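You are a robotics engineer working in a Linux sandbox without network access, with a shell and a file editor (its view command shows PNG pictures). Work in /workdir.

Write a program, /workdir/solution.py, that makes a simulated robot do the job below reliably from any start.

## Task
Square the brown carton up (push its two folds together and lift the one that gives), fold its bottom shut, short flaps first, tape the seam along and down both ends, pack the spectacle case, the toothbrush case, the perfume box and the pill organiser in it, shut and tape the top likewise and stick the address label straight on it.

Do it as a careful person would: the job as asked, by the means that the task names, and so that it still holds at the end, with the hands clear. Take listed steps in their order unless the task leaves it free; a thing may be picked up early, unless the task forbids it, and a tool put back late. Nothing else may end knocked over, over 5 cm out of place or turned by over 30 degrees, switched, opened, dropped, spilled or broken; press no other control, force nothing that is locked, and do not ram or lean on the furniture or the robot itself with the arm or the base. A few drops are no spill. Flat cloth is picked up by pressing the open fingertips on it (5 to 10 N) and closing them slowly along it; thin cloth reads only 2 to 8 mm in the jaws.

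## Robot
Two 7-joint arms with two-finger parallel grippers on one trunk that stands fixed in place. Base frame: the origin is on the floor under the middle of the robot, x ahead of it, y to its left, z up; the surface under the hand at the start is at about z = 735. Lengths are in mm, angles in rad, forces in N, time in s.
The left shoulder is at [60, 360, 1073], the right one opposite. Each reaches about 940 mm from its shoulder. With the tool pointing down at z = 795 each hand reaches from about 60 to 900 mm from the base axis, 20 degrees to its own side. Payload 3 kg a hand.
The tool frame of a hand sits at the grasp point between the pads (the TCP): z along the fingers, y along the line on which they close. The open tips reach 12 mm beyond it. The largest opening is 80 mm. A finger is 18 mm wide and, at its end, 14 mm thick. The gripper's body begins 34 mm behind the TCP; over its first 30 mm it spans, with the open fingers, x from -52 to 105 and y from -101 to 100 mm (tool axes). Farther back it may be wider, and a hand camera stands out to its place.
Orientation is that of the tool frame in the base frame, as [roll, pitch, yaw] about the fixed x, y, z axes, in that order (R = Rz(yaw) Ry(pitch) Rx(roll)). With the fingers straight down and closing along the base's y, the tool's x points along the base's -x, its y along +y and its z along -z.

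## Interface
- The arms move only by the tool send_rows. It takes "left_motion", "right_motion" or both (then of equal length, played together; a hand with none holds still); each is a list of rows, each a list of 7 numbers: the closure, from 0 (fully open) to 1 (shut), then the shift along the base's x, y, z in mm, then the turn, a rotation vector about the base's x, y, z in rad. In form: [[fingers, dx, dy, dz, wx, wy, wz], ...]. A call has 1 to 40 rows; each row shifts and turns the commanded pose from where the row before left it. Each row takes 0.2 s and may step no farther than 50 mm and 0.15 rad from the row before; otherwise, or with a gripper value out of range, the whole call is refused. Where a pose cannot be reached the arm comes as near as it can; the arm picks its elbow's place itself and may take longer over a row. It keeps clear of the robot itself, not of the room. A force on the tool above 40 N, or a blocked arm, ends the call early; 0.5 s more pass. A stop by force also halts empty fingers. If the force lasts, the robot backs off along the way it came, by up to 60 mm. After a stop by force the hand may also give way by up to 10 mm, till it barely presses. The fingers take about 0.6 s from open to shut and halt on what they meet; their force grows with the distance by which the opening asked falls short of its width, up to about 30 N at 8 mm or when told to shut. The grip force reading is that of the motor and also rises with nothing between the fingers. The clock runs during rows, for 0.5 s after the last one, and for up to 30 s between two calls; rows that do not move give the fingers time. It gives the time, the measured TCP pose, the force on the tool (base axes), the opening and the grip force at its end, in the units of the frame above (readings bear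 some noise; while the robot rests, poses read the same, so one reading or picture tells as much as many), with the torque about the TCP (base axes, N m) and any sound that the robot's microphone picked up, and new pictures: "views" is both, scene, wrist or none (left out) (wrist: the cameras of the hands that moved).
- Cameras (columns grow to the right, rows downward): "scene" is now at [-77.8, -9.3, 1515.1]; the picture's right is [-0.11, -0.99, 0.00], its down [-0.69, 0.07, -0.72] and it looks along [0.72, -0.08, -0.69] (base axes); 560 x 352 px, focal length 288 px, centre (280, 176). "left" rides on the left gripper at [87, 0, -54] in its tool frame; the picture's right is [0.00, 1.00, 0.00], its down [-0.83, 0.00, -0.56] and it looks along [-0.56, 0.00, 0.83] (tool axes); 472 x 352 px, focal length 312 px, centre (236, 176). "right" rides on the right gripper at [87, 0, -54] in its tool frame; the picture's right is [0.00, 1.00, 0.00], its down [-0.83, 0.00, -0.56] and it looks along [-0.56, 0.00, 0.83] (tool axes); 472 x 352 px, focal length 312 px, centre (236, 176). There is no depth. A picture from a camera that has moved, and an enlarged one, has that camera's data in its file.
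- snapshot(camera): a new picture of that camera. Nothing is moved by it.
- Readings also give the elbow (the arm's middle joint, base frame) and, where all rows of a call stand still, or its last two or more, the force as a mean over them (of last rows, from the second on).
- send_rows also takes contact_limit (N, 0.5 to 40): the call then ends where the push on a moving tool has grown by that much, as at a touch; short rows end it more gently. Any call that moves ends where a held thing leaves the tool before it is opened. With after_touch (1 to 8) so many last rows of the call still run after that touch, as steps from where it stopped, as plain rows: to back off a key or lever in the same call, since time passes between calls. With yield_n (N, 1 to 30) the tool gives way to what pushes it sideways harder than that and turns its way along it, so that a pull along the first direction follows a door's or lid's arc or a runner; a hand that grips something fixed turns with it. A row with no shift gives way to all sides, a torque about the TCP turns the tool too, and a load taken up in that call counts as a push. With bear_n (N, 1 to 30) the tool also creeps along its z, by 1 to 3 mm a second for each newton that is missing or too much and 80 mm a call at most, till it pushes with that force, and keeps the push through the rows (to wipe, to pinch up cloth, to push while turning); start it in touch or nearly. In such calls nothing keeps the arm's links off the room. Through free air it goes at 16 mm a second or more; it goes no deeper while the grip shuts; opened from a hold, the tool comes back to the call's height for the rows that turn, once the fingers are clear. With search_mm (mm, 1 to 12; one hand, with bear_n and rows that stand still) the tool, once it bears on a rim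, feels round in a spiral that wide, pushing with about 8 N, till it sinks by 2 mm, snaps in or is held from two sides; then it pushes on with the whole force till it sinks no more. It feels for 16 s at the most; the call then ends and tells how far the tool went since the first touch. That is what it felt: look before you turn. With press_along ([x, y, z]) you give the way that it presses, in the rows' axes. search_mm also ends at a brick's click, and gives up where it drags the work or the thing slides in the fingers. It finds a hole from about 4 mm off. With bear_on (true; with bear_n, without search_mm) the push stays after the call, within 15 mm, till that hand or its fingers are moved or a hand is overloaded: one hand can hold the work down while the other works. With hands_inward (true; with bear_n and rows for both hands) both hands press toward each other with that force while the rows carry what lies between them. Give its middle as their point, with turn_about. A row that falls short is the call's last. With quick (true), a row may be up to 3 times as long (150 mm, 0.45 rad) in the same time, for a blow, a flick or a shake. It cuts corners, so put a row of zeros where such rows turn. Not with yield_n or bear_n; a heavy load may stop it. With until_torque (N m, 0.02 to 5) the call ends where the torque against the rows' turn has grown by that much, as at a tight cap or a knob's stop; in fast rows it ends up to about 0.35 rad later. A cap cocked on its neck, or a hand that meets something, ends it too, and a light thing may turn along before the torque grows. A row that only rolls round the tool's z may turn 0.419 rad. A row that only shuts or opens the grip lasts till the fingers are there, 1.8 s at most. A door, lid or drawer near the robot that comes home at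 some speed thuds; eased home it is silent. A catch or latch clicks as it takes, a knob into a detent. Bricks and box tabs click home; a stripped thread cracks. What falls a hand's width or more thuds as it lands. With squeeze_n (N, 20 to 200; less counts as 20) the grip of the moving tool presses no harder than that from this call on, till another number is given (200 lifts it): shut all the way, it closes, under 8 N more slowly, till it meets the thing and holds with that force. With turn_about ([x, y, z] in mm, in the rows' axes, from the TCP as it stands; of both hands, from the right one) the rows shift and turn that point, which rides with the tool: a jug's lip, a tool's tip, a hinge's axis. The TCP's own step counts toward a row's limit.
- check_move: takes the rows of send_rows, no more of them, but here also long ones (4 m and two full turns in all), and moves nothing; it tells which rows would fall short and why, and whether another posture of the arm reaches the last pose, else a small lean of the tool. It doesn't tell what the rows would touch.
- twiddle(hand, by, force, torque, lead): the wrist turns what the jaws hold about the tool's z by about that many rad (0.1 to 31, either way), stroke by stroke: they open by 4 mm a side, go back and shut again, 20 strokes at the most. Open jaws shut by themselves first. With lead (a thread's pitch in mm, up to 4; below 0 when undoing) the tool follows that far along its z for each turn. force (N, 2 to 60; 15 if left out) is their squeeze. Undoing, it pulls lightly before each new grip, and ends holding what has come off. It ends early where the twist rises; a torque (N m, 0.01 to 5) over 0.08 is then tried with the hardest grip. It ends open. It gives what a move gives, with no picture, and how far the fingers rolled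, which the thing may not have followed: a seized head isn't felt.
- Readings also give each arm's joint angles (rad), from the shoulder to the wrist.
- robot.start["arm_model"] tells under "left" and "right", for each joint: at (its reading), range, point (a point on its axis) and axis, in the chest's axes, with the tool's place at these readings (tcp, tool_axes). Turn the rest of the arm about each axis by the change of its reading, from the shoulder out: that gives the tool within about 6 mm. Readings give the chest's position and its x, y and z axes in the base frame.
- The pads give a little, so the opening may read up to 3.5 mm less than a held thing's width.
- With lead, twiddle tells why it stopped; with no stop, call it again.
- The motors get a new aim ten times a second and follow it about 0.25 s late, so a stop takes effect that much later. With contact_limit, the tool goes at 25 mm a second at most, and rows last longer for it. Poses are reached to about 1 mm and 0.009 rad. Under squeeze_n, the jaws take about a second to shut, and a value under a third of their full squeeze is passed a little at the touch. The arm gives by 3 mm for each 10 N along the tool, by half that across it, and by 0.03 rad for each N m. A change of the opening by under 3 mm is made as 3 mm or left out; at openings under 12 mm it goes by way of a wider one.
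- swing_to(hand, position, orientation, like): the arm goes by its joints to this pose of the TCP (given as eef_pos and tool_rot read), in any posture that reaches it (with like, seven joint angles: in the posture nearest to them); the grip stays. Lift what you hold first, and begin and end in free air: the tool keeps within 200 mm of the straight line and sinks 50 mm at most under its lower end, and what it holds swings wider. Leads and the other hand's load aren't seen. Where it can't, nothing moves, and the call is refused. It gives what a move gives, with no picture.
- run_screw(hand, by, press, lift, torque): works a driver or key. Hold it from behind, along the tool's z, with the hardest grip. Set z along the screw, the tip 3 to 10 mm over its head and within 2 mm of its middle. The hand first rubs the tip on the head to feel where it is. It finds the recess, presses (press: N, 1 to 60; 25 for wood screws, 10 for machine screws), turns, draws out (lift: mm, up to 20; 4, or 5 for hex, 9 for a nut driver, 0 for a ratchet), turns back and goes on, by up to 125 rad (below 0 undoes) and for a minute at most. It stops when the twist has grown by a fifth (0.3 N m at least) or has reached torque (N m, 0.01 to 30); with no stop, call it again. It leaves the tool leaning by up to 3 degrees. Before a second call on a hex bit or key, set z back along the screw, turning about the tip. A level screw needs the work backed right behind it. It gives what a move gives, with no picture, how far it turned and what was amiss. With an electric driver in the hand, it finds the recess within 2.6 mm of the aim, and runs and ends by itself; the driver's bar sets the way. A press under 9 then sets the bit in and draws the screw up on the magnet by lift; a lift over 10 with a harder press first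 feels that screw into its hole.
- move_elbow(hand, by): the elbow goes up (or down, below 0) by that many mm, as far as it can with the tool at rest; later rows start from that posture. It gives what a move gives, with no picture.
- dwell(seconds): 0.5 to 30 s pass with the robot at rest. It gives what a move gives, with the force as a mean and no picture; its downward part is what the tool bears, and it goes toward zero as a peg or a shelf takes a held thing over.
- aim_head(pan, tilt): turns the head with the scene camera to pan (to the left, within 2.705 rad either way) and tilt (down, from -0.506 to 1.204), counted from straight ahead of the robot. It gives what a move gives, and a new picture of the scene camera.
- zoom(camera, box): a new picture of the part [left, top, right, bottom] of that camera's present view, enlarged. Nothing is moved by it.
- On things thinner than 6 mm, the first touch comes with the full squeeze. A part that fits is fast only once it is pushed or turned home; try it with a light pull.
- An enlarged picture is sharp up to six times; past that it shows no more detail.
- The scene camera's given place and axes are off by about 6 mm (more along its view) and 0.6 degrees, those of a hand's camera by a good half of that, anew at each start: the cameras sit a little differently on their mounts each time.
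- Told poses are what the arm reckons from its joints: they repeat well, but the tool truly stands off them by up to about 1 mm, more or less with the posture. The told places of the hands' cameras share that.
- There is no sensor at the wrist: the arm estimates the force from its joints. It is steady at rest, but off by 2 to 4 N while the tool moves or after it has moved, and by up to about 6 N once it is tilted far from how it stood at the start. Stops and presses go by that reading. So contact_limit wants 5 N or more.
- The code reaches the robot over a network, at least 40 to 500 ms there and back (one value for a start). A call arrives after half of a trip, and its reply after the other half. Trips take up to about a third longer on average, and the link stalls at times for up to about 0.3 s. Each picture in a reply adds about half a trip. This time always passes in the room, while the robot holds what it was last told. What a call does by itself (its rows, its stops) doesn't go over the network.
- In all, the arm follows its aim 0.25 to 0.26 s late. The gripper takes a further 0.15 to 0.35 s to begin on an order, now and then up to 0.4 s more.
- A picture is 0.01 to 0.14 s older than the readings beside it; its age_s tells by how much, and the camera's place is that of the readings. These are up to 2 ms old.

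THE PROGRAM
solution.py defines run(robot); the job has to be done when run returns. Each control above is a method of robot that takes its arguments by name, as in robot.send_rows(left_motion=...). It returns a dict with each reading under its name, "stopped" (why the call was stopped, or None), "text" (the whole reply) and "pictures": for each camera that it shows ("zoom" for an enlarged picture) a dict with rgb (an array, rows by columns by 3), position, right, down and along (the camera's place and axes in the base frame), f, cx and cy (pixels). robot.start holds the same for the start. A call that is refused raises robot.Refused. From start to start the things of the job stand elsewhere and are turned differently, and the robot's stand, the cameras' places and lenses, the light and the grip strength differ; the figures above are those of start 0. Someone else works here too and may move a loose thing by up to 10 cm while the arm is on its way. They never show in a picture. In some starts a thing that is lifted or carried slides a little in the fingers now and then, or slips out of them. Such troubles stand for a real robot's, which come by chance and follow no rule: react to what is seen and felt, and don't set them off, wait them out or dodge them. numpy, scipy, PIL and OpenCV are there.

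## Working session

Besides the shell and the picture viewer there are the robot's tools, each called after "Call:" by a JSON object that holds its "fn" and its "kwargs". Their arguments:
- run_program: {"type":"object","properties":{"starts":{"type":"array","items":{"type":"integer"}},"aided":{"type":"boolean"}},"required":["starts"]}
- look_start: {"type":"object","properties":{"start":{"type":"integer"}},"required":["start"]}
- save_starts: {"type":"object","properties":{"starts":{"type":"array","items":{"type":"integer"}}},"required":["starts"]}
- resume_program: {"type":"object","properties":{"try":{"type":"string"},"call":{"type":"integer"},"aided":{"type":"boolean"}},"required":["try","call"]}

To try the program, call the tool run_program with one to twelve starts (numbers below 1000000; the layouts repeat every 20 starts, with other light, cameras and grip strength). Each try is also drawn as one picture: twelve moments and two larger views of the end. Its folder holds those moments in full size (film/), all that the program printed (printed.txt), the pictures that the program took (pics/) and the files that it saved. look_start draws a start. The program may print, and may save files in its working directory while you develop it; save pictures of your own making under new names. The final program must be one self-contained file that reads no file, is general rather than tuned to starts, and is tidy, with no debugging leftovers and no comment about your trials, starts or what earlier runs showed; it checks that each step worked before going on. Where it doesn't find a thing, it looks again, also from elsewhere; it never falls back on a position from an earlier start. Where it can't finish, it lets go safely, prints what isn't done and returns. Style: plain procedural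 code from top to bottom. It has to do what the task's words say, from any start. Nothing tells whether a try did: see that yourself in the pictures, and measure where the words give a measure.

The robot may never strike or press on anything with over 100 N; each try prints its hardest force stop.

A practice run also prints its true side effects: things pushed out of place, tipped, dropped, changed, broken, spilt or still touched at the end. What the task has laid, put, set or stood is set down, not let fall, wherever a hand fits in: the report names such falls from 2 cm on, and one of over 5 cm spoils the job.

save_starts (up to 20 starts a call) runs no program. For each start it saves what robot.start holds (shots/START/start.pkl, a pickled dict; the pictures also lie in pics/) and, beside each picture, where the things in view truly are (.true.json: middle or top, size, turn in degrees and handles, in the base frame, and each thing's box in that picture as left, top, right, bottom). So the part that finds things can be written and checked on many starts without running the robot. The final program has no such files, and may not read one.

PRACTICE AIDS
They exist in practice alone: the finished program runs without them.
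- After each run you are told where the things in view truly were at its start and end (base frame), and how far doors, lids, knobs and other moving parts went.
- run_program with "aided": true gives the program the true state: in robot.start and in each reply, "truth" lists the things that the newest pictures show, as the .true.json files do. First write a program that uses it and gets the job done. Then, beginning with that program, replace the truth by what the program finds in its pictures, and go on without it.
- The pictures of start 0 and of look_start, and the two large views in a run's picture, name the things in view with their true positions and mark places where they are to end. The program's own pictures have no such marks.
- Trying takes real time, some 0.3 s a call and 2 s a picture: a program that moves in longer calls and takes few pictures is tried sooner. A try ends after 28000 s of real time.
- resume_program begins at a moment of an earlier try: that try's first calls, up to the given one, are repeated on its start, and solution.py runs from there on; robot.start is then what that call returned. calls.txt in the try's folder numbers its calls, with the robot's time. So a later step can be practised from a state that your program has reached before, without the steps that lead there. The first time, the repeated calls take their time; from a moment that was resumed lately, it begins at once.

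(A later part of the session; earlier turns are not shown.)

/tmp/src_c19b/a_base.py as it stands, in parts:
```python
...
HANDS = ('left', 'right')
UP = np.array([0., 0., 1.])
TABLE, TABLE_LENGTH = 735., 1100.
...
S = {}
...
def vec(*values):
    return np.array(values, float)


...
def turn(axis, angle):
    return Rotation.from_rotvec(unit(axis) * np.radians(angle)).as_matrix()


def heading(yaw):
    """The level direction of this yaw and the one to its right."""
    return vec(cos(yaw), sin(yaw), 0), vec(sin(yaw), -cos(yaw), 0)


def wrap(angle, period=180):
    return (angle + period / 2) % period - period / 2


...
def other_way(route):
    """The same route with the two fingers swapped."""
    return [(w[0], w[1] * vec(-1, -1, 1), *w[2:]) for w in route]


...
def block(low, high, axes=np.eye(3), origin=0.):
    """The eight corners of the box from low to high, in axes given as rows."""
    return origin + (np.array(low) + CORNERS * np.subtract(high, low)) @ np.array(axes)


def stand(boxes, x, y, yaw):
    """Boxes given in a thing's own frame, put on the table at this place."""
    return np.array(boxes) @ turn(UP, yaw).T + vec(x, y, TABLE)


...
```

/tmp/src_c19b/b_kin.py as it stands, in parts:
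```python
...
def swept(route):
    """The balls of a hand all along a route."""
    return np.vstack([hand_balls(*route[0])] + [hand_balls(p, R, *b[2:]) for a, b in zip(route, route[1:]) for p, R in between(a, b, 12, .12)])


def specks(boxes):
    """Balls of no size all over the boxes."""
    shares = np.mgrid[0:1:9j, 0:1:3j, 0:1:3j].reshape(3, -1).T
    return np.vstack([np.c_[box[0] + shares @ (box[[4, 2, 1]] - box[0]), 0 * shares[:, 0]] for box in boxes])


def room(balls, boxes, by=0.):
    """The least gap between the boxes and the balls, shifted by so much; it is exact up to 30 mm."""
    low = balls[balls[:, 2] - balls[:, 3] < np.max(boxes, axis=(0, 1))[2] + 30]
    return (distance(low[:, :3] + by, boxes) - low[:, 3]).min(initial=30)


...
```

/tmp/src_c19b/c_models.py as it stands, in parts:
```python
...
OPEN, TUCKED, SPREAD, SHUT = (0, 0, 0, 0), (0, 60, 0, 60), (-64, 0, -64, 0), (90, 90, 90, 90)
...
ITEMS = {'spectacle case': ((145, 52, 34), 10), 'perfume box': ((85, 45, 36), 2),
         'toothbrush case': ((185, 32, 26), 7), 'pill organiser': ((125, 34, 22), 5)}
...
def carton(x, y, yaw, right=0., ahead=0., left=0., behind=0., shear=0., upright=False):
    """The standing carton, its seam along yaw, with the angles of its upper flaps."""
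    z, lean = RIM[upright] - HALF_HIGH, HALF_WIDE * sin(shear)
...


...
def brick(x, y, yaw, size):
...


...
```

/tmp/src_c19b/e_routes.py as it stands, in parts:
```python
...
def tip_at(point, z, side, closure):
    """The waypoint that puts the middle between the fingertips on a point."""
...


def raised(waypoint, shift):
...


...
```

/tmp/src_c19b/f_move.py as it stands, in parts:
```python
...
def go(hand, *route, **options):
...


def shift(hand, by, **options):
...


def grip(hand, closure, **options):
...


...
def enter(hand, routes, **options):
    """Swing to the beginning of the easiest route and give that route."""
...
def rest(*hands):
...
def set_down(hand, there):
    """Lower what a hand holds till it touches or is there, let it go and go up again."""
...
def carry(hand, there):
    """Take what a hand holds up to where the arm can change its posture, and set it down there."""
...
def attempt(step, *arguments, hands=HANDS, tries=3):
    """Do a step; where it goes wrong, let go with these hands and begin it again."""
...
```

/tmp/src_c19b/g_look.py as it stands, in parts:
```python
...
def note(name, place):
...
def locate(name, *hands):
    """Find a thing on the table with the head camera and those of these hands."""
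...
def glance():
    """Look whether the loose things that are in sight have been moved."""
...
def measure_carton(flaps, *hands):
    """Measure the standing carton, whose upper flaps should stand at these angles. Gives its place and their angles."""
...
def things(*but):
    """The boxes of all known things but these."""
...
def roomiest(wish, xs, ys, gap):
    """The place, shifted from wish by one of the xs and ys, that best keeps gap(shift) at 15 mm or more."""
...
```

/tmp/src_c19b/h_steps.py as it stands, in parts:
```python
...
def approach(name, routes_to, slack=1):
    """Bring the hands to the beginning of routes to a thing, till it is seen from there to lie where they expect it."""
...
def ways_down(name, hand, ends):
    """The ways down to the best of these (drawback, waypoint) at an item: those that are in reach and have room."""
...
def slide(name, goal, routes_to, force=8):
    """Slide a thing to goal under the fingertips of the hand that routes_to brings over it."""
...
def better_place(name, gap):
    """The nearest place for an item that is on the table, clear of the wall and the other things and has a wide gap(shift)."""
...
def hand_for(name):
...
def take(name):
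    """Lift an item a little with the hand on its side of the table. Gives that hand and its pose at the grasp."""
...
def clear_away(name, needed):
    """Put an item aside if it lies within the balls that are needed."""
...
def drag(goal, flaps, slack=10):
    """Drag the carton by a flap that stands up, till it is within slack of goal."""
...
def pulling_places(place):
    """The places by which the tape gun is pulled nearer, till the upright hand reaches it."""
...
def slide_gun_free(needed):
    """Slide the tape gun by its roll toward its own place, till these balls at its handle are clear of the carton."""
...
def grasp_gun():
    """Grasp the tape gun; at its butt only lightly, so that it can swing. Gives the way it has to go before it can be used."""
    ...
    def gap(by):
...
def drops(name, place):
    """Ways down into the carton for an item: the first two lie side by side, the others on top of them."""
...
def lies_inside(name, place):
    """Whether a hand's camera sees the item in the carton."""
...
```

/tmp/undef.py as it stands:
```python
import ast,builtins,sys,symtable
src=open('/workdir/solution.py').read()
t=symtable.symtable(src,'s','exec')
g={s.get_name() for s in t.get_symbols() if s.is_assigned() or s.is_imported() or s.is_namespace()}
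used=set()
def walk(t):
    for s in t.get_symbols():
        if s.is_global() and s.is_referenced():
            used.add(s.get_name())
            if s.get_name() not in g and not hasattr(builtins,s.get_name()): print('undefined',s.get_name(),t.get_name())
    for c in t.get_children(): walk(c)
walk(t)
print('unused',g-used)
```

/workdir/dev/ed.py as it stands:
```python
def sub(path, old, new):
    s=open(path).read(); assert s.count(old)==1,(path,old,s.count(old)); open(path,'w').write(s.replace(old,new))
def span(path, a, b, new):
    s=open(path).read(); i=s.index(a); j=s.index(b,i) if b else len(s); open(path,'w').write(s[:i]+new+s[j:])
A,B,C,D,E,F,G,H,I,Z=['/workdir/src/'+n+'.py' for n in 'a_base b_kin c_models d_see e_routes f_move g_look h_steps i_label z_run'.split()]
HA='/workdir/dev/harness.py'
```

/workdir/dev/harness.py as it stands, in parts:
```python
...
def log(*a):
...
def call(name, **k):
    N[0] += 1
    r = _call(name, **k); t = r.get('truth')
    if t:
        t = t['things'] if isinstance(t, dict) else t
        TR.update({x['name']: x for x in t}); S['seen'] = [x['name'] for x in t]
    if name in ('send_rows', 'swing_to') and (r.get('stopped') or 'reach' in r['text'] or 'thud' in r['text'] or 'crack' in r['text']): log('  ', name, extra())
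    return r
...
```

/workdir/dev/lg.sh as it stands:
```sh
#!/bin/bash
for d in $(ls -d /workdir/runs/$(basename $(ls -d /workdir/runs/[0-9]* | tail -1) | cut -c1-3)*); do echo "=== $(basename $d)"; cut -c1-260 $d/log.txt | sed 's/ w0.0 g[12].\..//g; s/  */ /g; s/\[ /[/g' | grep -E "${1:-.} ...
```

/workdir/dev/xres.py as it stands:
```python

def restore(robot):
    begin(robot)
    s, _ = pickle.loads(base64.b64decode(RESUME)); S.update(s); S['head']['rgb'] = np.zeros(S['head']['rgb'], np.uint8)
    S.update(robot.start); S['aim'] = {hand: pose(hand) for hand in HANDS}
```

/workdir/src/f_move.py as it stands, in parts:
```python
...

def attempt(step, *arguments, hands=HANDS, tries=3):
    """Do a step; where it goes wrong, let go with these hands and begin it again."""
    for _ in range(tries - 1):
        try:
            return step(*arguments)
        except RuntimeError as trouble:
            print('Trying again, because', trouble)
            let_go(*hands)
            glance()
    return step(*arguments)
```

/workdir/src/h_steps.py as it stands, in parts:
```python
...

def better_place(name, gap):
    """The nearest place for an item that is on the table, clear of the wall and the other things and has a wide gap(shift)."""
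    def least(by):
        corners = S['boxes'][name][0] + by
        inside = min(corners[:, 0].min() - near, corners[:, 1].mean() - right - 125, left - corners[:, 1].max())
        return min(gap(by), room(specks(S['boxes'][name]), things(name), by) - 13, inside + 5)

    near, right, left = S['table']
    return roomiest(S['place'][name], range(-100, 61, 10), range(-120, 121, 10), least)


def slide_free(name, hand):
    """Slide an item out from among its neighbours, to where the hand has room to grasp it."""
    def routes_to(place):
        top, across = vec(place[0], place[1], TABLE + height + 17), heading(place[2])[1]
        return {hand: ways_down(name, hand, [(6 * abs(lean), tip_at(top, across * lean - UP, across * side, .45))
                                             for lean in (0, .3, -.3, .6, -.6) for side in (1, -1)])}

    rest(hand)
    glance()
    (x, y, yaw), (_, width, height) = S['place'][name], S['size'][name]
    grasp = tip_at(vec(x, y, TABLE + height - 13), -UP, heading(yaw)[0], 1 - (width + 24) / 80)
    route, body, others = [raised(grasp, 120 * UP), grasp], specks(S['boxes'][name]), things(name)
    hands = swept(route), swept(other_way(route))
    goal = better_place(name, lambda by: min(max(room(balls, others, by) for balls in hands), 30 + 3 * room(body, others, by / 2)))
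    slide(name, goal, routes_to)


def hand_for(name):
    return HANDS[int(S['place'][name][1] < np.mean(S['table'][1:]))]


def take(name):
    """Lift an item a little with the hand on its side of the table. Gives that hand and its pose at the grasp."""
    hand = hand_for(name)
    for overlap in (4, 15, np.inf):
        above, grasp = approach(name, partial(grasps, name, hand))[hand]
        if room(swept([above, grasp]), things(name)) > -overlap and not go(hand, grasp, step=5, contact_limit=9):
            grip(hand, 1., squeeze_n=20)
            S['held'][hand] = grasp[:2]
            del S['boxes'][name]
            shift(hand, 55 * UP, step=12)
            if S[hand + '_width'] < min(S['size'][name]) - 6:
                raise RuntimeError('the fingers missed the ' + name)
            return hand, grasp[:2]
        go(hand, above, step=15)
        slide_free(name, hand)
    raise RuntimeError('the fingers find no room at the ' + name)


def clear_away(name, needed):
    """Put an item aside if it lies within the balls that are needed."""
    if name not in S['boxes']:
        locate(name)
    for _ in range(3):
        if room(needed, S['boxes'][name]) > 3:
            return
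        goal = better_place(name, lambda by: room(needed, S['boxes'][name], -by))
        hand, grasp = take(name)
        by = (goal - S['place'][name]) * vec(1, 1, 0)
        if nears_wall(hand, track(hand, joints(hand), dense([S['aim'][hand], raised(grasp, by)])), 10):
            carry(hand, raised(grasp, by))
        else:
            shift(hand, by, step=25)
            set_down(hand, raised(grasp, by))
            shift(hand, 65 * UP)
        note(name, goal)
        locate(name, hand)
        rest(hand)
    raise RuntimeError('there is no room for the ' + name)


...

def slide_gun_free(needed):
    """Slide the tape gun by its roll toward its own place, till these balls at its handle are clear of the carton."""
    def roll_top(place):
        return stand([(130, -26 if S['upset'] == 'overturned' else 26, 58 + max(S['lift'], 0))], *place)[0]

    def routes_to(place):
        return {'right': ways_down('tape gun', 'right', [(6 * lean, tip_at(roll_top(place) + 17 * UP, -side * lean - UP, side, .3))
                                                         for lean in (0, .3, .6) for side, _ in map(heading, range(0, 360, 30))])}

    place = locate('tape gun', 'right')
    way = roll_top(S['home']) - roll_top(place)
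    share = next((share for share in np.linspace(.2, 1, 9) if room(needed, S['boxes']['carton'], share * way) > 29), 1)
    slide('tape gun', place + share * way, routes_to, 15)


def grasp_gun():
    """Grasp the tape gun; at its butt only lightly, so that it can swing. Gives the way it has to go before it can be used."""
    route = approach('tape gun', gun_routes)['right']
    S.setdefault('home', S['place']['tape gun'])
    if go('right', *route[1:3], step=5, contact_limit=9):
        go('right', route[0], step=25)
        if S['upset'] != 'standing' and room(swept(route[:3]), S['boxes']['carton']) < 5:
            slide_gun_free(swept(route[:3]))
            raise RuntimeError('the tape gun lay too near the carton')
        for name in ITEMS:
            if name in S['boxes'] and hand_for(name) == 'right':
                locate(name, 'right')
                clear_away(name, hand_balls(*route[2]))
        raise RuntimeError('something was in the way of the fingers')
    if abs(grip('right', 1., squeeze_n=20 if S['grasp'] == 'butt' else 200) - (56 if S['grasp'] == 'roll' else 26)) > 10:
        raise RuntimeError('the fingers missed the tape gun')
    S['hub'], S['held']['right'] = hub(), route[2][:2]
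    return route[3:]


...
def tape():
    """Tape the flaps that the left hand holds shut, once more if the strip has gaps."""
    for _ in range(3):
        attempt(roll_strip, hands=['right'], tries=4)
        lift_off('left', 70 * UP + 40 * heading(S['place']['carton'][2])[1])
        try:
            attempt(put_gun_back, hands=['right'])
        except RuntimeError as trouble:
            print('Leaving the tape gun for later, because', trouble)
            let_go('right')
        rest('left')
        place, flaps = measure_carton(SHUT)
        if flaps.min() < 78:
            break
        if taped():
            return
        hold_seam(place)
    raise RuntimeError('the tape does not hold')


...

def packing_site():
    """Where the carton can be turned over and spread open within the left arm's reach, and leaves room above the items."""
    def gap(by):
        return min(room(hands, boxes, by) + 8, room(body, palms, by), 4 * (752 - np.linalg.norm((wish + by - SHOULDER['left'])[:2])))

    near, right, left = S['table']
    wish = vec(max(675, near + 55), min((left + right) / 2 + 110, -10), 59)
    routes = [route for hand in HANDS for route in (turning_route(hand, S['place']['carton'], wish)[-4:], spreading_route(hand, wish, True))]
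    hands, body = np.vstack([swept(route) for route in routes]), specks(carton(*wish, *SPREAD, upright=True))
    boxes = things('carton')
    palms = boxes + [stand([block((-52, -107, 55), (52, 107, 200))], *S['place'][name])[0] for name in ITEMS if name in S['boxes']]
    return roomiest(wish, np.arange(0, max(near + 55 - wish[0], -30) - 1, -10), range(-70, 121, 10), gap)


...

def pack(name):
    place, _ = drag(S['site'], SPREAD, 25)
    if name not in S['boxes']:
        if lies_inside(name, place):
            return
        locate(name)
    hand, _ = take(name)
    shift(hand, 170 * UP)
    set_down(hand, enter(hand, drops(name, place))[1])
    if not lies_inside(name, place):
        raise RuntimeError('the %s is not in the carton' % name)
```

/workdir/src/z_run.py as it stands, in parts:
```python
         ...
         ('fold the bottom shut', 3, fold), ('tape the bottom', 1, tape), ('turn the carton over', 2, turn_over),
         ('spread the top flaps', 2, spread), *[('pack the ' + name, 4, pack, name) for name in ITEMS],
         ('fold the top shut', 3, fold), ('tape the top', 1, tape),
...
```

```bash
cd /workdir && python3 - <<'X'
exec(open('/workdir/dev/ed.py').read())
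span(H,'def better_place(name, gap):','def hand_for(name):','''def better_place(name, gap):
    """The nearest place for an item that is on the table, clear of the wall and has a wide gap(shift)."""
    def least(by):
        corners = S['boxes'][name][0] + by
        inside = min(corners[:, 0].min() - near, corners[:, 1].mean() - right - 125, left - corners[:, 1].max())
        return min(gap(by), inside + 5)

    near, right, left = S['table']
    return roomiest(S['place'][name], range(-100, 61, 10), range(-120, 121, 10), least)


def slide_item(name, hand, gap):
    """Slide an item to where gap(shift) is wider, by a way on which it pushes nothing. False if there is no such way."""
    def routes_to(place):
        top, across = vec(place[0], place[1], TABLE + S['size'][name][2] + 17), heading(place[2])[1]
        return {hand: ways_down(name, hand, [(6 * abs(lean), tip_at(top, across * lean - UP, across * side, .45))
                                             for lean in (0, .3, -.3, .6, -.6) for side in (1, -1)])}

    def merit(by):
        passing = np.vstack([body + np.r_[by * share, 0] for share in np.linspace(.1, 1, 10)])
        return gap(by) if room(passing, others) > least else -99

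    body, others = specks(S['boxes'][name]), things(name)
    least = np.clip(room(body, others) - 2, -6, 2)
    goal = better_place(name, merit)
    by = goal - S['place'][name]
    if not by.any() or merit(by) < min(gap(0 * by) + 10, 2):
        return False
    slide(name, goal, routes_to)
    return True


def slide_free(name, hand):
    """Slide an item to where the hand has room to grasp it; if it is hemmed in, slide its neighbour off first."""
    rest(hand)
    glance()
    (x, y, yaw), (_, width, height) = S['place'][name], S['size'][name]
    grasp = tip_at(vec(x, y, TABLE + height - 13), -UP, heading(yaw)[0], 1 - (width + 24) / 80)
    route, others = [raised(grasp, 120 * UP), grasp], things(name)
    hands = swept(route), swept(other_way(route))
    if not slide_item(name, hand, lambda by: max(room(balls, others, by) for balls in hands)):
        for neighbour in ITEMS:
            if neighbour != name and neighbour in S['boxes'] and hand_for(neighbour) == hand:
                slide_item(neighbour, hand, partial(room, specks(S['boxes'][neighbour]) + vec(0, 0, 0, 45), S['boxes'][name]))


''')
span(H,'def take(name):','            grip(hand, 1., squeeze_n=20)','''def take(name, make_way=slide_free):
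    """Lift an item a little with the hand on its side of the table. Gives that hand and its pose at the grasp."""
    hand = hand_for(name)
    for overlap in (4, 4, 15, np.inf):
        above, grasp = approach(name, partial(grasps, name, hand))[hand]
        needed = np.vstack([swept([above, grasp]), specks(S['boxes'][name]) + vec(0, 0, 110, 8)])
        if room(needed, things(name)) > -overlap and not go(hand, grasp, step=5, contact_limit=9):
''')
sub(H,'''        go(hand, above, step=15)
        slide_free(name, hand)''','''        go(hand, above, step=15)
        make_way(name, hand)''')
sub(H,'''        goal = better_place(name, lambda by: room(needed, S['boxes'][name], -by))
''','''        body, others = specks(S['boxes'][name]), things(name)
        goal = better_place(name, lambda by: min(room(needed, S['boxes'][name], -by), room(body, others, by) - 13))
''')
sub(H,'''        body, others = specks(S['boxes'][name]), things(name)
        goal = better_place(name, lambda by: min(room(needed, S['boxes'][name], -by), room(body, others, by) - 13))
        hand, grasp = take(name)
        by = (goal - S['place'][name]) * vec(1, 1, 0)
''','''        hand, grasp = take(name)
        box, others = brick(*S['place'][name], S['size'][name]), things()
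        goal = better_place(name, lambda by: min(room(needed, box, -by), room(specks(box), others, by) - 13))
        by = goal - S['place'][name]
''')
sub(H,'''        corners = S['boxes'][name][0] + by
''','''        corners = brick(*S['place'][name], S['size'][name])[0] + by
''')
span(H,'def slide_gun_free(needed):','def grasp_gun():','''def slide_gun_free(needed):
    """Slide the tape gun by its roll toward its own place, if that gives these balls at its handle more room."""
    def roll_top(place):
        return stand([(130, -26 if S['upset'] == 'overturned' else 26, 58 + max(S['lift'], 0))], *place)[0]

    def routes_to(place):
        return {'right': ways_down('tape gun', 'right', [(6 * lean, tip_at(roll_top(place) + 17 * UP, -side * lean - UP, side, .3))
                                                         for lean in (0, .3, .6) for side, _ in map(heading, range(0, 360, 30))])}

    place, others = S['place']['tape gun'], things('tape gun')
    way = roll_top(pulling_places(S['home'])[-1]) - roll_top(place)
    by = max(np.linspace(0, way, 11), key=lambda by: min(room(needed, others, by), 25))
    if S['upset'] == 'standing' or room(needed, others, by) < room(needed, others) + 10:
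        return False
    slide('tape gun', place + by, routes_to, 15)
    return True


def free_gun(needed):
    """Make room for these balls at the tape gun's handle."""
    nearby = [name for name in ITEMS if name in S['boxes'] and hand_for(name) == 'right']
    for name in nearby:
        locate(name, 'right')
    if not slide_gun_free(needed):
        for name in nearby:
            clear_away(name, needed)


''')
span(H,'''        if S['upset'] != 'standing' and room(swept(route[:3])''','''        raise RuntimeError('something was in the way of the fingers')''','''        free_gun(swept(route[:3]))
''')
sub(H,'''def packing_site():''','''def palm(name):
    """The room that a hand takes above an item."""
    return stand([block((-52, -107, 55), (52, 107, 200))], *S['place'][name])[0]


def packing_site():''')
sub(H,'''[stand([block((-52, -107, 55), (52, 107, 200))], *S['place'][name])[0] for name in ITEMS if name in S['boxes']]''','''[palm(name) for name in ITEMS if name in S['boxes']]''')
span(H,'def pack(name):',None,'''def uncover(name, hand):
    """Make room at an item. If the carton takes that room, drag it aside while the item is put farther off."""
    body, boxes = specks(carton(*S['site'], *SPREAD, upright=True)), things('carton') + [palm(name)]
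    if room(specks(S['boxes']['carton']), [palm(name)]) > 12:
        return slide_free(name, hand)
    rest(hand)
    drag(roomiest(S['site'], (0, 30), range(-130, 131, 10), lambda by: room(body, boxes, by) - 10), SPREAD, 20)
    clear_away(name, body * vec(1, 1, 0, 0) + vec(0, 0, TABLE, 70))
    drag(S['site'], SPREAD, 25)


def pack(name):
    place, _ = drag(S['site'], SPREAD, 25)
    if name not in S['boxes']:
        if lies_inside(name, place):
            return
        locate(name)
    hand, _ = take(name, uncover)
    place = S['place']['carton']
    shift(hand, 170 * UP)
    set_down(hand, enter(hand, drops(name, place))[1])
    if not lies_inside(name, place):
        raise RuntimeError('the %s is not in the carton' % name)


''')
X
cat > dev/x164.py <<'X'

def extra_step():
    S['place']['carton'] = S['site'] = vec(675, -15, 59); S['upright'] = True
    del S['boxes']['flat carton'], S['boxes']['spectacle case'], S['boxes']['perfume box']
    measure_carton(SPREAD); glance()
    attempt(pack, 'perfume box', tries=4)
X
python3 dev/build.py - - 0 1; python3 /tmp/undef.py | head -5;  awk '$1>=215 && $1<=256' runs/164_start170/calls.txt | sed 's/send_rows/r/; s/ s / /' | tr '\n' ';'
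```

```text
undefined extra_step run
unused {'run', 'pack', 'time'}
215 426.4 zoom;216 426.8 snapshot;217 432.9 r;218 436.1 r;219 438.4 r;220 439.9 r;221 442.6 r;222 445.5 swing_to;223 448.4 swing_to;224 449.8 r;225 450.0 zoom;226 450.3 snapshot;227 456.4 r;228 458.5 r;229 461.9 swing_to;230 462.1 zoom;231 462.7 zoom;232 463.3 zoom;233 463.9 zoom;234 466.0 zoom;235 466.5 zoom;236 472.1 swing_to;237 473.5 r;238 473.7 zoom;239 474.0 snapshot;240 480.9 r;241 484.0 r;242 486.4 r;243 487.3 r;244 490.0 r;245 492.8 swing_to;246 495.7 swing_to;247 497.1 r;248 497.4 zoom;249 497.6 snapshot;250 503.8 r;251 506.2 r;252 509.1 swing_to;253 509.3 zoom;254 509.9 zoom;255 510.6 zoom;256 511.2 zoom;
```

Call:
{"fn": "run_program", "kwargs": {"starts": [164,170], "aided": true}}

```text
start 164: the program ran to its end; ended at 41 s after 37 calls; force stops 0; side effects: none; picture: runs/165_start164/film.png
truly, at the start (base frame, mm): brown carton middle [705.0, 61.0, 737.0], turned -91.0 degrees; spectacle case middle [610.0, 357.0, 752.0], turned -79.0 degrees; brown carton inside top [660.0, 62.0, 823.0], turned -91.0 degrees; toothbrush case middle [692.0, -372.0, 748.0], turned -92.0 degrees; perfume box middle [723.0, 288.0, 753.0], turned -150.0 degrees; pill organiser middle [628.0, -419.0, 746.0], turned -95.0 degrees; address label middle [882.0, 314.0, 810.0], turned -84.0 degrees; brown carton back bottom flap middle [607.0, -107.0, 747.0], turned to 0.0 degrees (shut 90.0, open 0.0); brown carton back wall middle [701.0, -109.0, 747.0], turned to 178.0 degrees (shut 90.0, open 0.0); brown carton front bottom flap middle [611.0, 63.0, 737.0], turned to 0.0 degrees (shut 90.0, open 0.0); brown carton left bottom flap middle [616.0, 98.0, 744.0], turned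 to 0.0 degrees (shut 90.0, open 0.0); brown carton back top flap middle [795.0, -111.0, 747.0], turned to 0.0 degrees (shut 90.0, open 0.0); brown carton left wall middle [706.0, 96.0, 744.0], turned to 2.0 degrees (shut 90.0, open 0.0); brown carton front top flap middle [799.0, 59.0, 737.0], turned to 0.0 degrees (shut 90.0, open 0.0); brown carton left top flap middle [796.0, 94.0, 744.0], turned to 0.0 degrees (shut 90.0, open 0.0); label feeder middle [908.0, 316.0, 772.0], turned -84.0 degrees
truly, at the end (base frame, mm): spectacle case middle [610.0, 357.0, 752.0], turned -79.0 degrees; brown carton inside top [660.0, 62.0, 823.0], turned -91.0 degrees; toothbrush case middle [692.0, -372.0, 748.0], turned -92.0 degrees; perfume box middle [723.0, 288.0, 753.0], turned -150.0 degrees; pill organiser middle [628.0, -419.0, 746.0], turned -95.0 degrees; address label middle [882.0, 314.0, 810.0], turned -84.0 degrees
truly, parts that move: brown carton back bottom flap turns from 90 (shut) to 0 (open) degrees: 0 at the start, 0 to 0 on the way, 0 at the end; brown carton back wall turns from 90 (shut) to 0 (open) degrees: 178 at the start, 178 to 178 on the way, 178 at the end; brown carton front bottom flap turns from 90 (shut) to 0 (open) degrees: 0 at the start, 0 to 0 on the way, 0 at the end; brown carton left bottom flap turns from 90 (shut) to 0 (open) degrees: 0 at the start, 0 to 0 on the way, 0 at the end; brown carton back top flap turns from 90 (shut) to 0 (open) degrees: 0 at the start, 0 to 0 on the way, 0 at the end; brown carton left wall turns from 90 (shut) to 0 (open) degrees: 2 at the start, 2 to 2 on the way, 2 at the end; brown carton front top flap turns from 90 (shut) to 0 (open) degrees: 0 at the start, 0 to 0 on the way, 0 at the end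; brown carton left top flap turns from 90 (shut) to 0 (open) degrees: 0 at the start, 0 to 0 on the way, 0 at the end

start 170: the program ran to its end; ended at 48 s after 36 calls; force stops 0; side effects: none; picture: runs/165_start170/film.png
truly, at the start (base frame, mm): brown carton middle [691.0, -17.0, 737.0], turned -85.0 degrees; spectacle case middle [685.0, 354.0, 752.0], turned 160.0 degrees; brown carton inside top [647.0, -21.0, 823.0], turned -85.0 degrees; toothbrush case middle [740.0, -427.0, 748.0], turned -84.0 degrees; perfume box middle [740.0, 189.0, 753.0], turned 49.0 degrees; pill organiser middle [671.0, -442.0, 746.0], turned -92.0 degrees; address label middle [901.0, 306.0, 810.0], turned -96.0 degrees; brown carton back bottom flap middle [611.0, -194.0, 747.0], turned to 0.0 degrees (shut 90.0, open 0.0); brown carton left bottom flap middle [598.0, 10.0, 744.0], turned to 0.0 degrees (shut 90.0, open 0.0); brown carton left wall middle [688.0, 18.0, 744.0], turned to 2.0 degrees (shut 90.0, open 0.0); brown carton back wall middle [705.0, -187.0, 747.0], turned to 178.0 degrees (shut 90.0, open 0.0); brown carton front bottom flap middle [597.0, -25.0, 737.0], turned to 0.0 degrees (shut 90.0, open 0.0); brown carton left top flap middle [778.0, 25.0, 744.0], turned to 0.0 degrees (shut 90.0, open 0.0); brown carton back top flap middle [798.0, -179.0, 747.0], turned to 0.0 degrees (shut 90.0, open 0.0); brown carton front top flap middle [784.0, -10.0, 737.0], turned to 0.0 degrees (shut 90.0, open 0.0); label feeder middle [927.0, 304.0, 772.0], turned -96.0 degrees
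truly, at the end (base frame, mm): spectacle case middle [685.0, 354.0, 752.0], turned 160.0 degrees; brown carton inside top [647.0, -21.0, 823.0], turned -85.0 degrees; toothbrush case middle [740.0, -427.0, 748.0], turned -84.0 degrees; perfume box middle [740.0, 189.0, 753.0], turned 49.0 degrees; pill organiser middle [671.0, -442.0, 746.0], turned -92.0 degrees; address label middle [901.0, 306.0, 810.0], turned -96.0 degrees
truly, parts that move: brown carton back bottom flap turns from 90 (shut) to 0 (open) degrees: 0 at the start, 0 to 0 on the way, 0 at the end; brown carton left bottom flap turns from 90 (shut) to 0 (open) degrees: 0 at the start, 0 to 0 on the way, 0 at the end; brown carton left wall turns from 90 (shut) to 0 (open) degrees: 2 at the start, 2 to 2 on the way, 2 at the end; brown carton back wall turns from 90 (shut) to 0 (open) degrees: 178 at the start, 178 to 178 on the way, 178 at the end; brown carton front bottom flap turns from 90 (shut) to 0 (open) degrees: 0 at the start, 0 to 0 on the way, 0 at the end; brown carton left top flap turns from 90 (shut) to 0 (open) degrees: 0 at the start, 0 to 0 on the way, 0 at the end; brown carton back top flap turns from 90 (shut) to 0 (open) degrees: 0 at the start, 0 to 0 on the way, 0 at the end; brown carton front top flap turns from 90 (shut) to 0 (open) degrees: 0 at the start, 0 to 0 on the way, 0 at the end
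```

```bash
cd /workdir && python3 dev/seq.py 164_start170 165 250; python3 dev/build.py 165_start164 1 0 0 dev/xres.py dev/x164.py
```

```text
41
resume 165_start164 call 37
```

View /workdir/m.png

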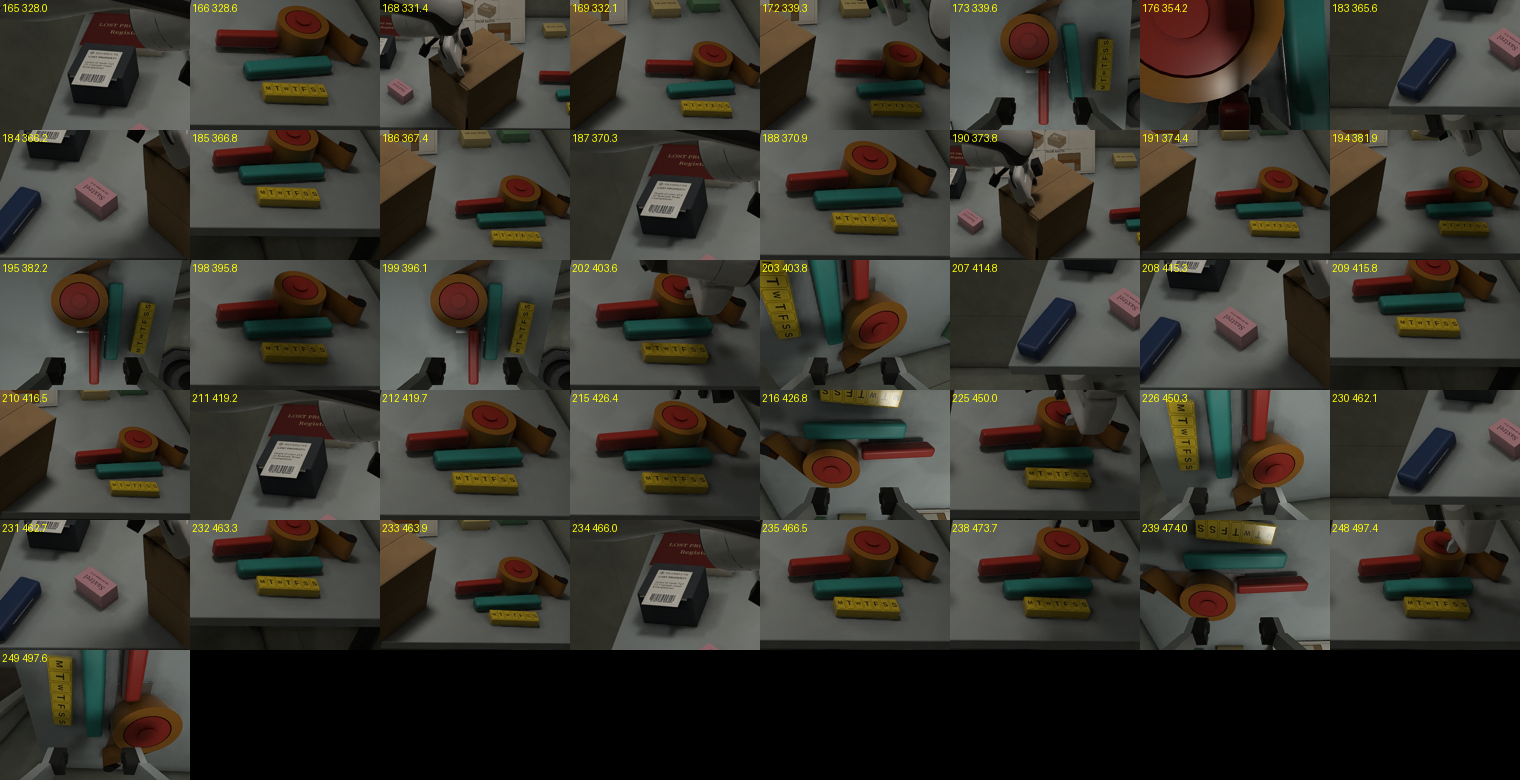

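Call:
{"fn": "resume_program", "kwargs": {"try": "164_start164", "call": 282, "aided": true}}

```text
start 164: the program ran to its end; ended at 621 s after 57 calls; force stops 0; side effects: none; picture: runs/166_start164/film.png
truly, at the start (base frame, mm): brown carton middle [705.0, 61.0, 737.0], turned -91.0 degrees; spectacle case middle [610.0, 357.0, 752.0], turned -79.0 degrees; brown carton inside top [660.0, 62.0, 823.0], turned -91.0 degrees; toothbrush case middle [692.0, -372.0, 748.0], turned -92.0 degrees; perfume box middle [723.0, 288.0, 753.0], turned -150.0 degrees; pill organiser middle [628.0, -419.0, 746.0], turned -95.0 degrees; address label middle [882.0, 314.0, 810.0], turned -84.0 degrees; brown carton back bottom flap middle [607.0, -107.0, 747.0], turned to 0.0 degrees (shut 90.0, open 0.0); brown carton back wall middle [701.0, -109.0, 747.0], turned to 178.0 degrees (shut 90.0, open 0.0); brown carton front bottom flap middle [611.0, 63.0, 737.0], turned to 0.0 degrees (shut 90.0, open 0.0); brown carton left bottom flap middle [616.0, 98.0, 744.0], turned to 0.0 degrees (shut 90.0, open 0.0); brown carton back top flap middle [795.0, -111.0, 747.0], turned to 0.0 degrees (shut 90.0, open 0.0); brown carton left wall middle [706.0, 96.0, 744.0], turned to 2.0 degrees (shut 90.0, open 0.0); brown carton front top flap middle [799.0, 59.0, 737.0], turned to 0.0 degrees (shut 90.0, open 0.0); brown carton left top flap middle [796.0, 94.0, 744.0], turned to 0.0 degrees (shut 90.0, open 0.0); label feeder middle [908.0, 316.0, 772.0], turned -84.0 degrees
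truly, at the end (base frame, mm): brown carton middle [750.0, -58.0, 787.0], turned -121.0 degrees; spectacle case middle [705.0, -46.0, 759.0], turned -121.0 degrees; brown carton inside top [676.0, -13.0, 743.0], turned -121.0 degrees; toothbrush case middle [692.0, -372.0, 748.0], turned -92.0 degrees; perfume box middle [639.0, 20.0, 759.0], turned 58.0 degrees; pill organiser middle [628.0, -419.0, 746.0], turned -95.0 degrees; address label middle [882.0, 314.0, 810.0], turned -84.0 degrees
truly, parts that move: brown carton back bottom flap turns from 90 (shut) to 0 (open) degrees: 0 at the start, -0.5 to 90.3 on the way, 90.2 at the end; brown carton back wall turns from 90 (shut) to 0 (open) degrees: 178 at the start, 51 to 178 on the way, 90 at the end; brown carton front bottom flap turns from 90 (shut) to 0 (open) degrees: 0 at the start, -1.4 to 90.3 on the way, 90.2 at the end; brown carton left bottom flap turns from 90 (shut) to 0 (open) degrees: 0 at the start, 0 to 96.3 on the way, 89.9 at the end; brown carton back top flap turns from 90 (shut) to 0 (open) degrees: 0 at the start, -70.1 to 2.7 on the way, -60.5 at the end; brown carton left wall turns from 90 (shut) to 0 (open) degrees: 2 at the start, 2 to 129 on the way, 90 at the end; brown carton front top flap turns from 90 (shut) to 0 (open) degrees: 0 at the start, -70.2 to 1.9 on the way, -64.5 at the end; brown carton left top flap turns from 90 (shut) to 0 (open) degrees: 0 at the start, 0 to 0 on the way, -0 at the end
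Trying again, because a move was stopped: stopped in row 4 (left hand): the held thing left the tool; the commanded pose is now the measured one
```

```bash
cd /workdir && dev/lg.sh | cut -c1-170
```

```text
=== 166_start164
[1] carton [675.2 -12.8 58.6 -60. 0.4 -59.8 0.9 -0.6] err [-0.4 0.5 -0.4] [0.92] 
[6] carton [675.2 -12.8 58.6 -60. 0.5 -59.7 1.5 -0.6] err [-0.4 0.5 -0.4] [0.92] 
[10] inside perfume box False
[11] perfume box [769.7 168.4 46. ] err [-0.3 1.4 0. ] [1.0, 0.7, 0.55]
[15] perfume box ('left',) [769.9 168.1 46.4] err [-0.1 1.1 0.4] [1.0, 0.51, 0.49]
[19] send_rows stopped in row 4 (left hand): the held thing left the tool; the commanded pose is now the measured one
[19] PRINT Trying again, because a move was stopped: stopped in row 4 (left hand): the held thing left the tool; the commanded pose is now the measured one
[29] carton [675.3 -12.8 58.6 -60. 0.5 -59.8 1.5 -0.6] err [-0.4 0.5 -0.4] [0.92] 
[33] inside perfume box False
[34] perfume box [769.3 168.8 47.2] err [0.3 0.8 0.2] [1.0, 0.62, 0.59]
[38] perfume box ('left',) [768.8 168.4 46.9] err [-0.2 0.4 -0.1] [1.0, 0.48]
[57] inside perfume box True
```

```bash
cd /workdir && cat > dev/x164.py <<'X'

def plant(name, goal, aside):
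    drag(S['site'] + vec(0, aside, 0), SPREAD, 20)
    locate(name)
    hand, grasp = take(name)
    spin = turn(UP, wrap(goal[2] - S['place'][name][2]))
    carry(hand, (vec(goal[0], goal[1], grasp[0][2]), spin @ grasp[1])); note(name, vec(*goal)); rest(hand); locate(name)
def extra_step():
    S['place']['carton'] = S['site'] = vec(675, -15, 59); S['upright'] = True
    del S['boxes']['flat carton'], S['boxes']['spectacle case']
    measure_carton(SPREAD); glance()
    for name, goal, aside in (('perfume box', (615, 125, 59), -110), ('toothbrush case', (775, -120, 59), 120), ('pill organiser', (640, -185, 149), 90)):
        attempt(plant, name, goal, aside); log('PLANTED', name)
        attempt(pack, name, tries=4)
X
python3 dev/build.py 165_start164 1 0 0 dev/xres.py dev/x164.py; awk '$1>=238 && $1<=246' runs/164_start164/calls.txt | tr '\n' ';'
```

```text
resume 165_start164 call 37
238 442.1 s send_rows;239 442.2 s snapshot;240 445.1 s swing_to;241 445.2 s zoom;242 448.2 s swing_to;243 449.5 s send_rows;244 449.6 s zoom;245 449.7 s snapshot;246 455.6 s send_rows;
```

Call:
{"fn": "resume_program", "kwargs": {"try": "164_start164", "call": 241, "aided": true}}

```text
start 164: the program ran to its end; ended at 557 s after 65 calls; force stops 0; side effects: none; picture: runs/167_start164/film.png
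truly, at the start (base frame, mm): brown carton middle [705.0, 61.0, 737.0], turned -91.0 degrees; spectacle case middle [610.0, 357.0, 752.0], turned -79.0 degrees; brown carton inside top [660.0, 62.0, 823.0], turned -91.0 degrees; toothbrush case middle [692.0, -372.0, 748.0], turned -92.0 degrees; perfume box middle [723.0, 288.0, 753.0], turned -150.0 degrees; pill organiser middle [628.0, -419.0, 746.0], turned -95.0 degrees; address label middle [882.0, 314.0, 810.0], turned -84.0 degrees; brown carton back bottom flap middle [607.0, -107.0, 747.0], turned to 0.0 degrees (shut 90.0, open 0.0); brown carton back wall middle [701.0, -109.0, 747.0], turned to 178.0 degrees (shut 90.0, open 0.0); brown carton front bottom flap middle [611.0, 63.0, 737.0], turned to 0.0 degrees (shut 90.0, open 0.0); brown carton left bottom flap middle [616.0, 98.0, 744.0], turned to 0.0 degrees (shut 90.0, open 0.0); brown carton back top flap middle [795.0, -111.0, 747.0], turned to 0.0 degrees (shut 90.0, open 0.0); brown carton left wall middle [706.0, 96.0, 744.0], turned to 2.0 degrees (shut 90.0, open 0.0); brown carton front top flap middle [799.0, 59.0, 737.0], turned to 0.0 degrees (shut 90.0, open 0.0); brown carton left top flap middle [796.0, 94.0, 744.0], turned to 0.0 degrees (shut 90.0, open 0.0); label feeder middle [908.0, 316.0, 772.0], turned -84.0 degrees
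truly, at the end (base frame, mm): brown carton middle [750.0, -171.0, 787.0], turned -121.0 degrees; spectacle case middle [706.0, -159.0, 759.0], turned -121.0 degrees; brown carton inside top [676.0, -126.0, 743.0], turned -121.0 degrees; toothbrush case middle [692.0, -372.0, 748.0], turned -92.0 degrees; perfume box middle [605.0, 160.0, 753.0], turned -127.0 degrees; pill organiser middle [628.0, -419.0, 746.0], turned -95.0 degrees; address label middle [882.0, 314.0, 810.0], turned -84.0 degrees; brown carton left wall middle [738.0, -21.0, 787.0], turned to 90.0 degrees (shut 90.0, open 0.0); brown carton left top flap middle [738.0, -21.0, 877.0], turned to -0.0 degrees (shut 90.0, open 0.0); label feeder middle [908.0, 316.0, 772.0], turned -84.0 degrees; brown carton left bottom flap middle [716.0, -58.0, 741.0], turned to 89.9 degrees (shut 90.0, open 0.0); brown carton back top flap middle [569.0, -62.0, 859.0], turned to -60.4 degrees (shut 90.0, open 0.0); brown carton back wall middle [601.0, -81.0, 787.0], turned to 90.0 degrees (shut 90.0, open 0.0); brown carton back bottom flap middle [638.0, -103.0, 737.0], turned to 90.2 degrees (shut 90.0, open 0.0); brown carton front bottom flap middle [713.0, -148.0, 737.0], turned to 90.2 degrees (shut 90.0, open 0.0); brown carton right bottom flap middle [635.0, -193.0, 741.0], turned to 89.9 degrees (shut 90.0, open 0.0)
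truly, parts that move: brown carton back bottom flap turns from 90 (shut) to 0 (open) degrees: 0 at the start, -0.5 to 90.3 on the way, 90.2 at the end; brown carton back wall turns from 90 (shut) to 0 (open) degrees: 178 at the start, 51 to 178 on the way, 90 at the end; brown carton front bottom flap turns from 90 (shut) to 0 (open) degrees: 0 at the start, -1.4 to 90.3 on the way, 90.2 at the end; brown carton left bottom flap turns from 90 (shut) to 0 (open) degrees: 0 at the start, 0 to 96.3 on the way, 89.9 at the end; brown carton back top flap turns from 90 (shut) to 0 (open) degrees: 0 at the start, -69.7 to 2.7 on the way, -60.4 at the end; brown carton left wall turns from 90 (shut) to 0 (open) degrees: 2 at the start, 2 to 129 on the way, 90 at the end; brown carton front top flap turns from 90 (shut) to 0 (open) degrees: 0 at the start, -70.2 to 1.9 on the way, -64.5 at the end; brown carton left top flap turns from 90 (shut) to 0 (open) degrees: 0 at the start, 0 to 0 on the way, -0 at the end
Trying again, because a swing was stopped: stopped (left hand): the held thing left the tool; the commanded pose is now the measured one
Trying again, because a move was stopped: stopped in row 4 (left hand): the held thing left the tool; the commanded pose is now the measured one
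```

```bash
cd /workdir && dev/lg.sh | cut -c1-130
```

```text
=== 167_start164
[1] carton [675.2 -12.8 58.6 -59.9 0.3 -59.8 0.7 -0.8] err [-0.5 0.5 -0.4] [0.91] 
[7] carton [675.1 -13. 58.6 -60. 0.2 -59.9 1.4 -0.8] err [-0.5 0.4 -0.4] [0.91] 
[10] carton [675.3 -12.8 58.6 -60.2 0.3 -59.8 0.9 -0.8] err [-0.4 0.5 -0.4] [0.91] ba=-60.4 fr=-64.5 le=-0 ri=0
[17] carton [675.2 -125.8 58.8 -60.4 0.3 -59.8 -1.1 -0.6] err [-0.4 0.5 -0.2] [0.93] 
[18] perfume box [722.7 288.3 31.1] err [-0.3 0.3 1.1] [1.0, 0.56]
[22] perfume box ('left',) [722.1 287.8 30.8] err [-0.9 -0.2 0.8] [0.99, 0.44]
[28] swing_to heard: thud | stopped (left hand): the held thing left the tool; the commanded pose is now the measured one
[28] PRINT Trying again, because a swing was stopped: stopped (left hand): the held thing left the tool; the commanded pose is now
[38] carton [675.2 -125.9 58.8 -60.4 0.3 -59.8 -1.1 -0.5] err [-0.5 0.4 -0.2] [0.92] 
[39] perfume box [667.4 207.2 48.6] err [-0.6 0.2 0.6] [1.0, 0.58]
[43] perfume box ('left',) [667.1 206.4 48.1] err [-0.9 -0.6 0.1] [0.99, 0.46, 0.45]
[47] send_rows heard: thud | stopped in row 4 (left hand): the held thing left the tool; the commanded pose is now the measured on
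[47] PRINT Trying again, because a move was stopped: stopped in row 4 (left hand): the held thing left the tool; the commanded pos
[57] carton [675.1 -125.9 58.9 -60.4 0.3 -59.7 -1.1 -0.5] err [-0.5 0.4 -0.1] [0.92] 
[58] perfume box [666.4 205.6 53.6] err [-0.6 0.6 0.6] [1.0, 0.66, 0.64]
[62] perfume box ('left',) [665.9 204.7 53.4] err [-1.1 -0.3 0.4] [0.99, 0.57, 0.56]
[65] FAILED RuntimeError('the fingers missed the perfume box') [('extra_step', 2142), ('attempt', 984), ('plant', 2134), ('take', 
[65] l p[666.1 205.4 824.4] F[0.5 -0.9 -0.4] w0.0 g6.6 r p[434. -359.8 1329.2] F[0.9 0. -0.1] w48.1 g0.1 
```

```bash
cd /workdir && python3 - <<'X'
exec(open('/workdir/dev/ed.py').read())
sub(F,'hands=HANDS, tries=3):','hands=HANDS, tries=6):')
sub(H,"attempt(roll_strip, hands=['right'], tries=4)","attempt(roll_strip, hands=['right'], tries=8)")
sub(Z,"('pack the ' + name, 4, pack, name)","('pack the ' + name, 6, pack, name)")
X
grep -n "attempt(" src/*.py; sed -i 's/, tries=4//' dev/x164.py; python3 dev/build.py 165_start164 1 0 0 dev/xres.py dev/x164.py
```

```text
src/f_move.py:240:def attempt(step, *arguments, hands=HANDS, tries=6):
src/h_steps.py:227:            attempt(clear_away, name, np.vstack(needed))
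src/h_steps.py:599:        attempt(roll_strip, hands=['right'], tries=8)
src/h_steps.py:602:            attempt(put_gun_back, hands=['right'])
src/z_run.py:23:            attempt(*step, tries=tries)
resume 165_start164 call 37
```

Call:
{"fn": "resume_program", "kwargs": {"try": "167_start164", "call": 241, "aided": true}}

```text
start 164: the program ran to its end; ended at 1102 s after 402 calls; force stops 0; side effects: none; picture: runs/168_start164/film.png
truly, at the start (base frame, mm): brown carton middle [705.0, 61.0, 737.0], turned -91.0 degrees; spectacle case middle [610.0, 357.0, 752.0], turned -79.0 degrees; brown carton inside top [660.0, 62.0, 823.0], turned -91.0 degrees; toothbrush case middle [692.0, -372.0, 748.0], turned -92.0 degrees; perfume box middle [723.0, 288.0, 753.0], turned -150.0 degrees; pill organiser middle [628.0, -419.0, 746.0], turned -95.0 degrees; address label middle [882.0, 314.0, 810.0], turned -84.0 degrees; brown carton back bottom flap middle [607.0, -107.0, 747.0], turned to 0.0 degrees (shut 90.0, open 0.0); brown carton back wall middle [701.0, -109.0, 747.0], turned to 178.0 degrees (shut 90.0, open 0.0); brown carton front bottom flap middle [611.0, 63.0, 737.0], turned to 0.0 degrees (shut 90.0, open 0.0); brown carton left bottom flap middle [616.0, 98.0, 744.0], turned to 0.0 degrees (shut 90.0, open 0.0); brown carton back top flap middle [795.0, -111.0, 747.0], turned to 0.0 degrees (shut 90.0, open 0.0); brown carton left wall middle [706.0, 96.0, 744.0], turned to 2.0 degrees (shut 90.0, open 0.0); brown carton front top flap middle [799.0, 59.0, 737.0], turned to 0.0 degrees (shut 90.0, open 0.0); brown carton left top flap middle [796.0, 94.0, 744.0], turned to 0.0 degrees (shut 90.0, open 0.0);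 label feeder middle [908.0, 316.0, 772.0], turned -84.0 degrees
truly, at the end (base frame, mm): brown carton middle [744.0, -56.0, 787.0], turned -121.0 degrees; spectacle case middle [701.0, -44.0, 759.0], turned -121.0 degrees; brown carton inside top [670.0, -11.0, 743.0], turned -121.0 degrees; toothbrush case middle [775.0, -119.0, 748.0], turned -121.0 degrees; perfume box middle [635.0, 20.0, 759.0], turned -122.0 degrees; pill organiser middle [628.0, -419.0, 746.0], turned -95.0 degrees; address label middle [882.0, 314.0, 810.0], turned -84.0 degrees
truly, parts that move: brown carton back bottom flap turns from 90 (shut) to 0 (open) degrees: 0 at the start, 0 to 90.2 on the way, 90 at the end; brown carton back wall turns from 90 (shut) to 0 (open) degrees: 178 at the start, 90 to 178 on the way, 90 at the end; brown carton front bottom flap turns from 90 (shut) to 0 (open) degrees: 0 at the start, 0 to 90.2 on the way, 90 at the end; brown carton left bottom flap turns from 90 (shut) to 0 (open) degrees: 0 at the start, 0 to 89.9 on the way, 89.7 at the end; brown carton back top flap turns from 90 (shut) to 0 (open) degrees: 0 at the start, -68 to 0 on the way, -60.3 at the end; brown carton left wall turns from 90 (shut) to 0 (open) degrees: 2 at the start, 2 to 90 on the way, 90 at the end; brown carton front top flap turns from 90 (shut) to 0 (open) degrees: 0 at the start, -70 to 0 on the way, -64.1 at the end; brown carton left top flap turns from 90 (shut) to 0 (open) degrees: 0 at the start, 0 to 0 on the way, -0 at the end
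Trying again, because the fingers missed the perfume box
Trying again, because a move was stopped: stopped in row 5 (left hand): the held thing left the tool; the commanded pose is now the measured one
Trying again, because the toothbrush case is not to be seen
Trying again, because the toothbrush case is not to be seen
Trying again, because the toothbrush case is not to be seen
Trying again, because the wall leaves the right arm no room
Trying again, because the toothbrush case is not to be seen
```

```bash
cd /workdir && dev/lg.sh | grep -v "carton \[" | cut -c1-110 | tail -n +12
```

```text
[117] perfume box ('left',) [699.6 164.4 59. ] err [-0.4 1.4 -0. ] [1.0, 0.61, 0.6]
[123] send_rows stopped in row 12 (left hand): touch
[128] perfume box ('left',) [748.4 235.4 58.9] err [-0.6 0.4 0.9] [1.0, 0.59]
[144] perfume box ('left',) [748.4 234.5 58.4] err [-0.6 -0.5 0.4] [0.97, 0.62]
[147] send_rows stopped in row 5 (left hand): the held thing left the tool; the commanded pose is now the meas
[147] PRINT Trying again, because a move was stopped: stopped in row 5 (left hand): the held thing left the to
[161] inside perfume box False
[162] perfume box [746.9 235.6 59.2] err [-1.1 0.6 0.2] [1.0, 0.76, 0.75]
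[166] perfume box ('left',) [746.8 234.5 58.8] err [-1.2 -0.5 -0.2] [0.97, 0.96, 0.63]
[180] inside perfume box True
[192] toothbrush case [691.9 -372.6 -92.1] err [-0.1 -0.6 -0.1] [1.0, 0.97]
[196] toothbrush case ('right',) [691.2 -372.9 -92.1] err [-0.8 -0.9 -0.1] [0.77, 0.72]
[205] send_rows stopped in row 12 (right hand): touch
[209] toothbrush case [774.4 -119.8 59.2] err [-0.6 -0.8 0.2] [1.0, 0.98]
[209] PLANTED toothbrush case
[243] PRINT Trying again, because the toothbrush case is not to be seen
[273] PRINT Trying again, because the toothbrush case is not to be seen
[304] PRINT Trying again, because the toothbrush case is not to be seen
[311] WALL right -19
[311] PRINT Trying again, because the wall leaves the right arm no room
[318] WALL right 8
[318] WALL right 8
[322] toothbrush case ('right',) [781.8 -124.7 52. ] err [6.8 -5.7 -7. ] [0.78, 0.69]
[345] PRINT Trying again, because the toothbrush case is not to be seen
[351] GLANCE toothbrush case [781.8 -124.7 52. ] -> [771.4 -118.7 60.6] err [-3.6 0.3 1.6]
[365] toothbrush case ('right',) [776.3 -118.2 57.1] err [1.3 0.8 -1.9] [0.52, 0.34, 0.32] ON SIDE
[378] toothbrush case ('right',) [774.9 -117.4 58. ] err [-0.1 1.6 -1. ] [0.56, 0.52, 0.41] ON SIDE
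[402] FAILED RuntimeError('the toothbrush case is not to be seen') [('extra_step', 2143), ('attempt', 984), ('
[402] l p[433.8 359.9 1329.9] F[1.4 -1.9 -2. ] w24.0 g0.1 r p[432.9 -360.5 1329.6] F[-0.6 0.6 0.8] w80.0 g0.1 
```

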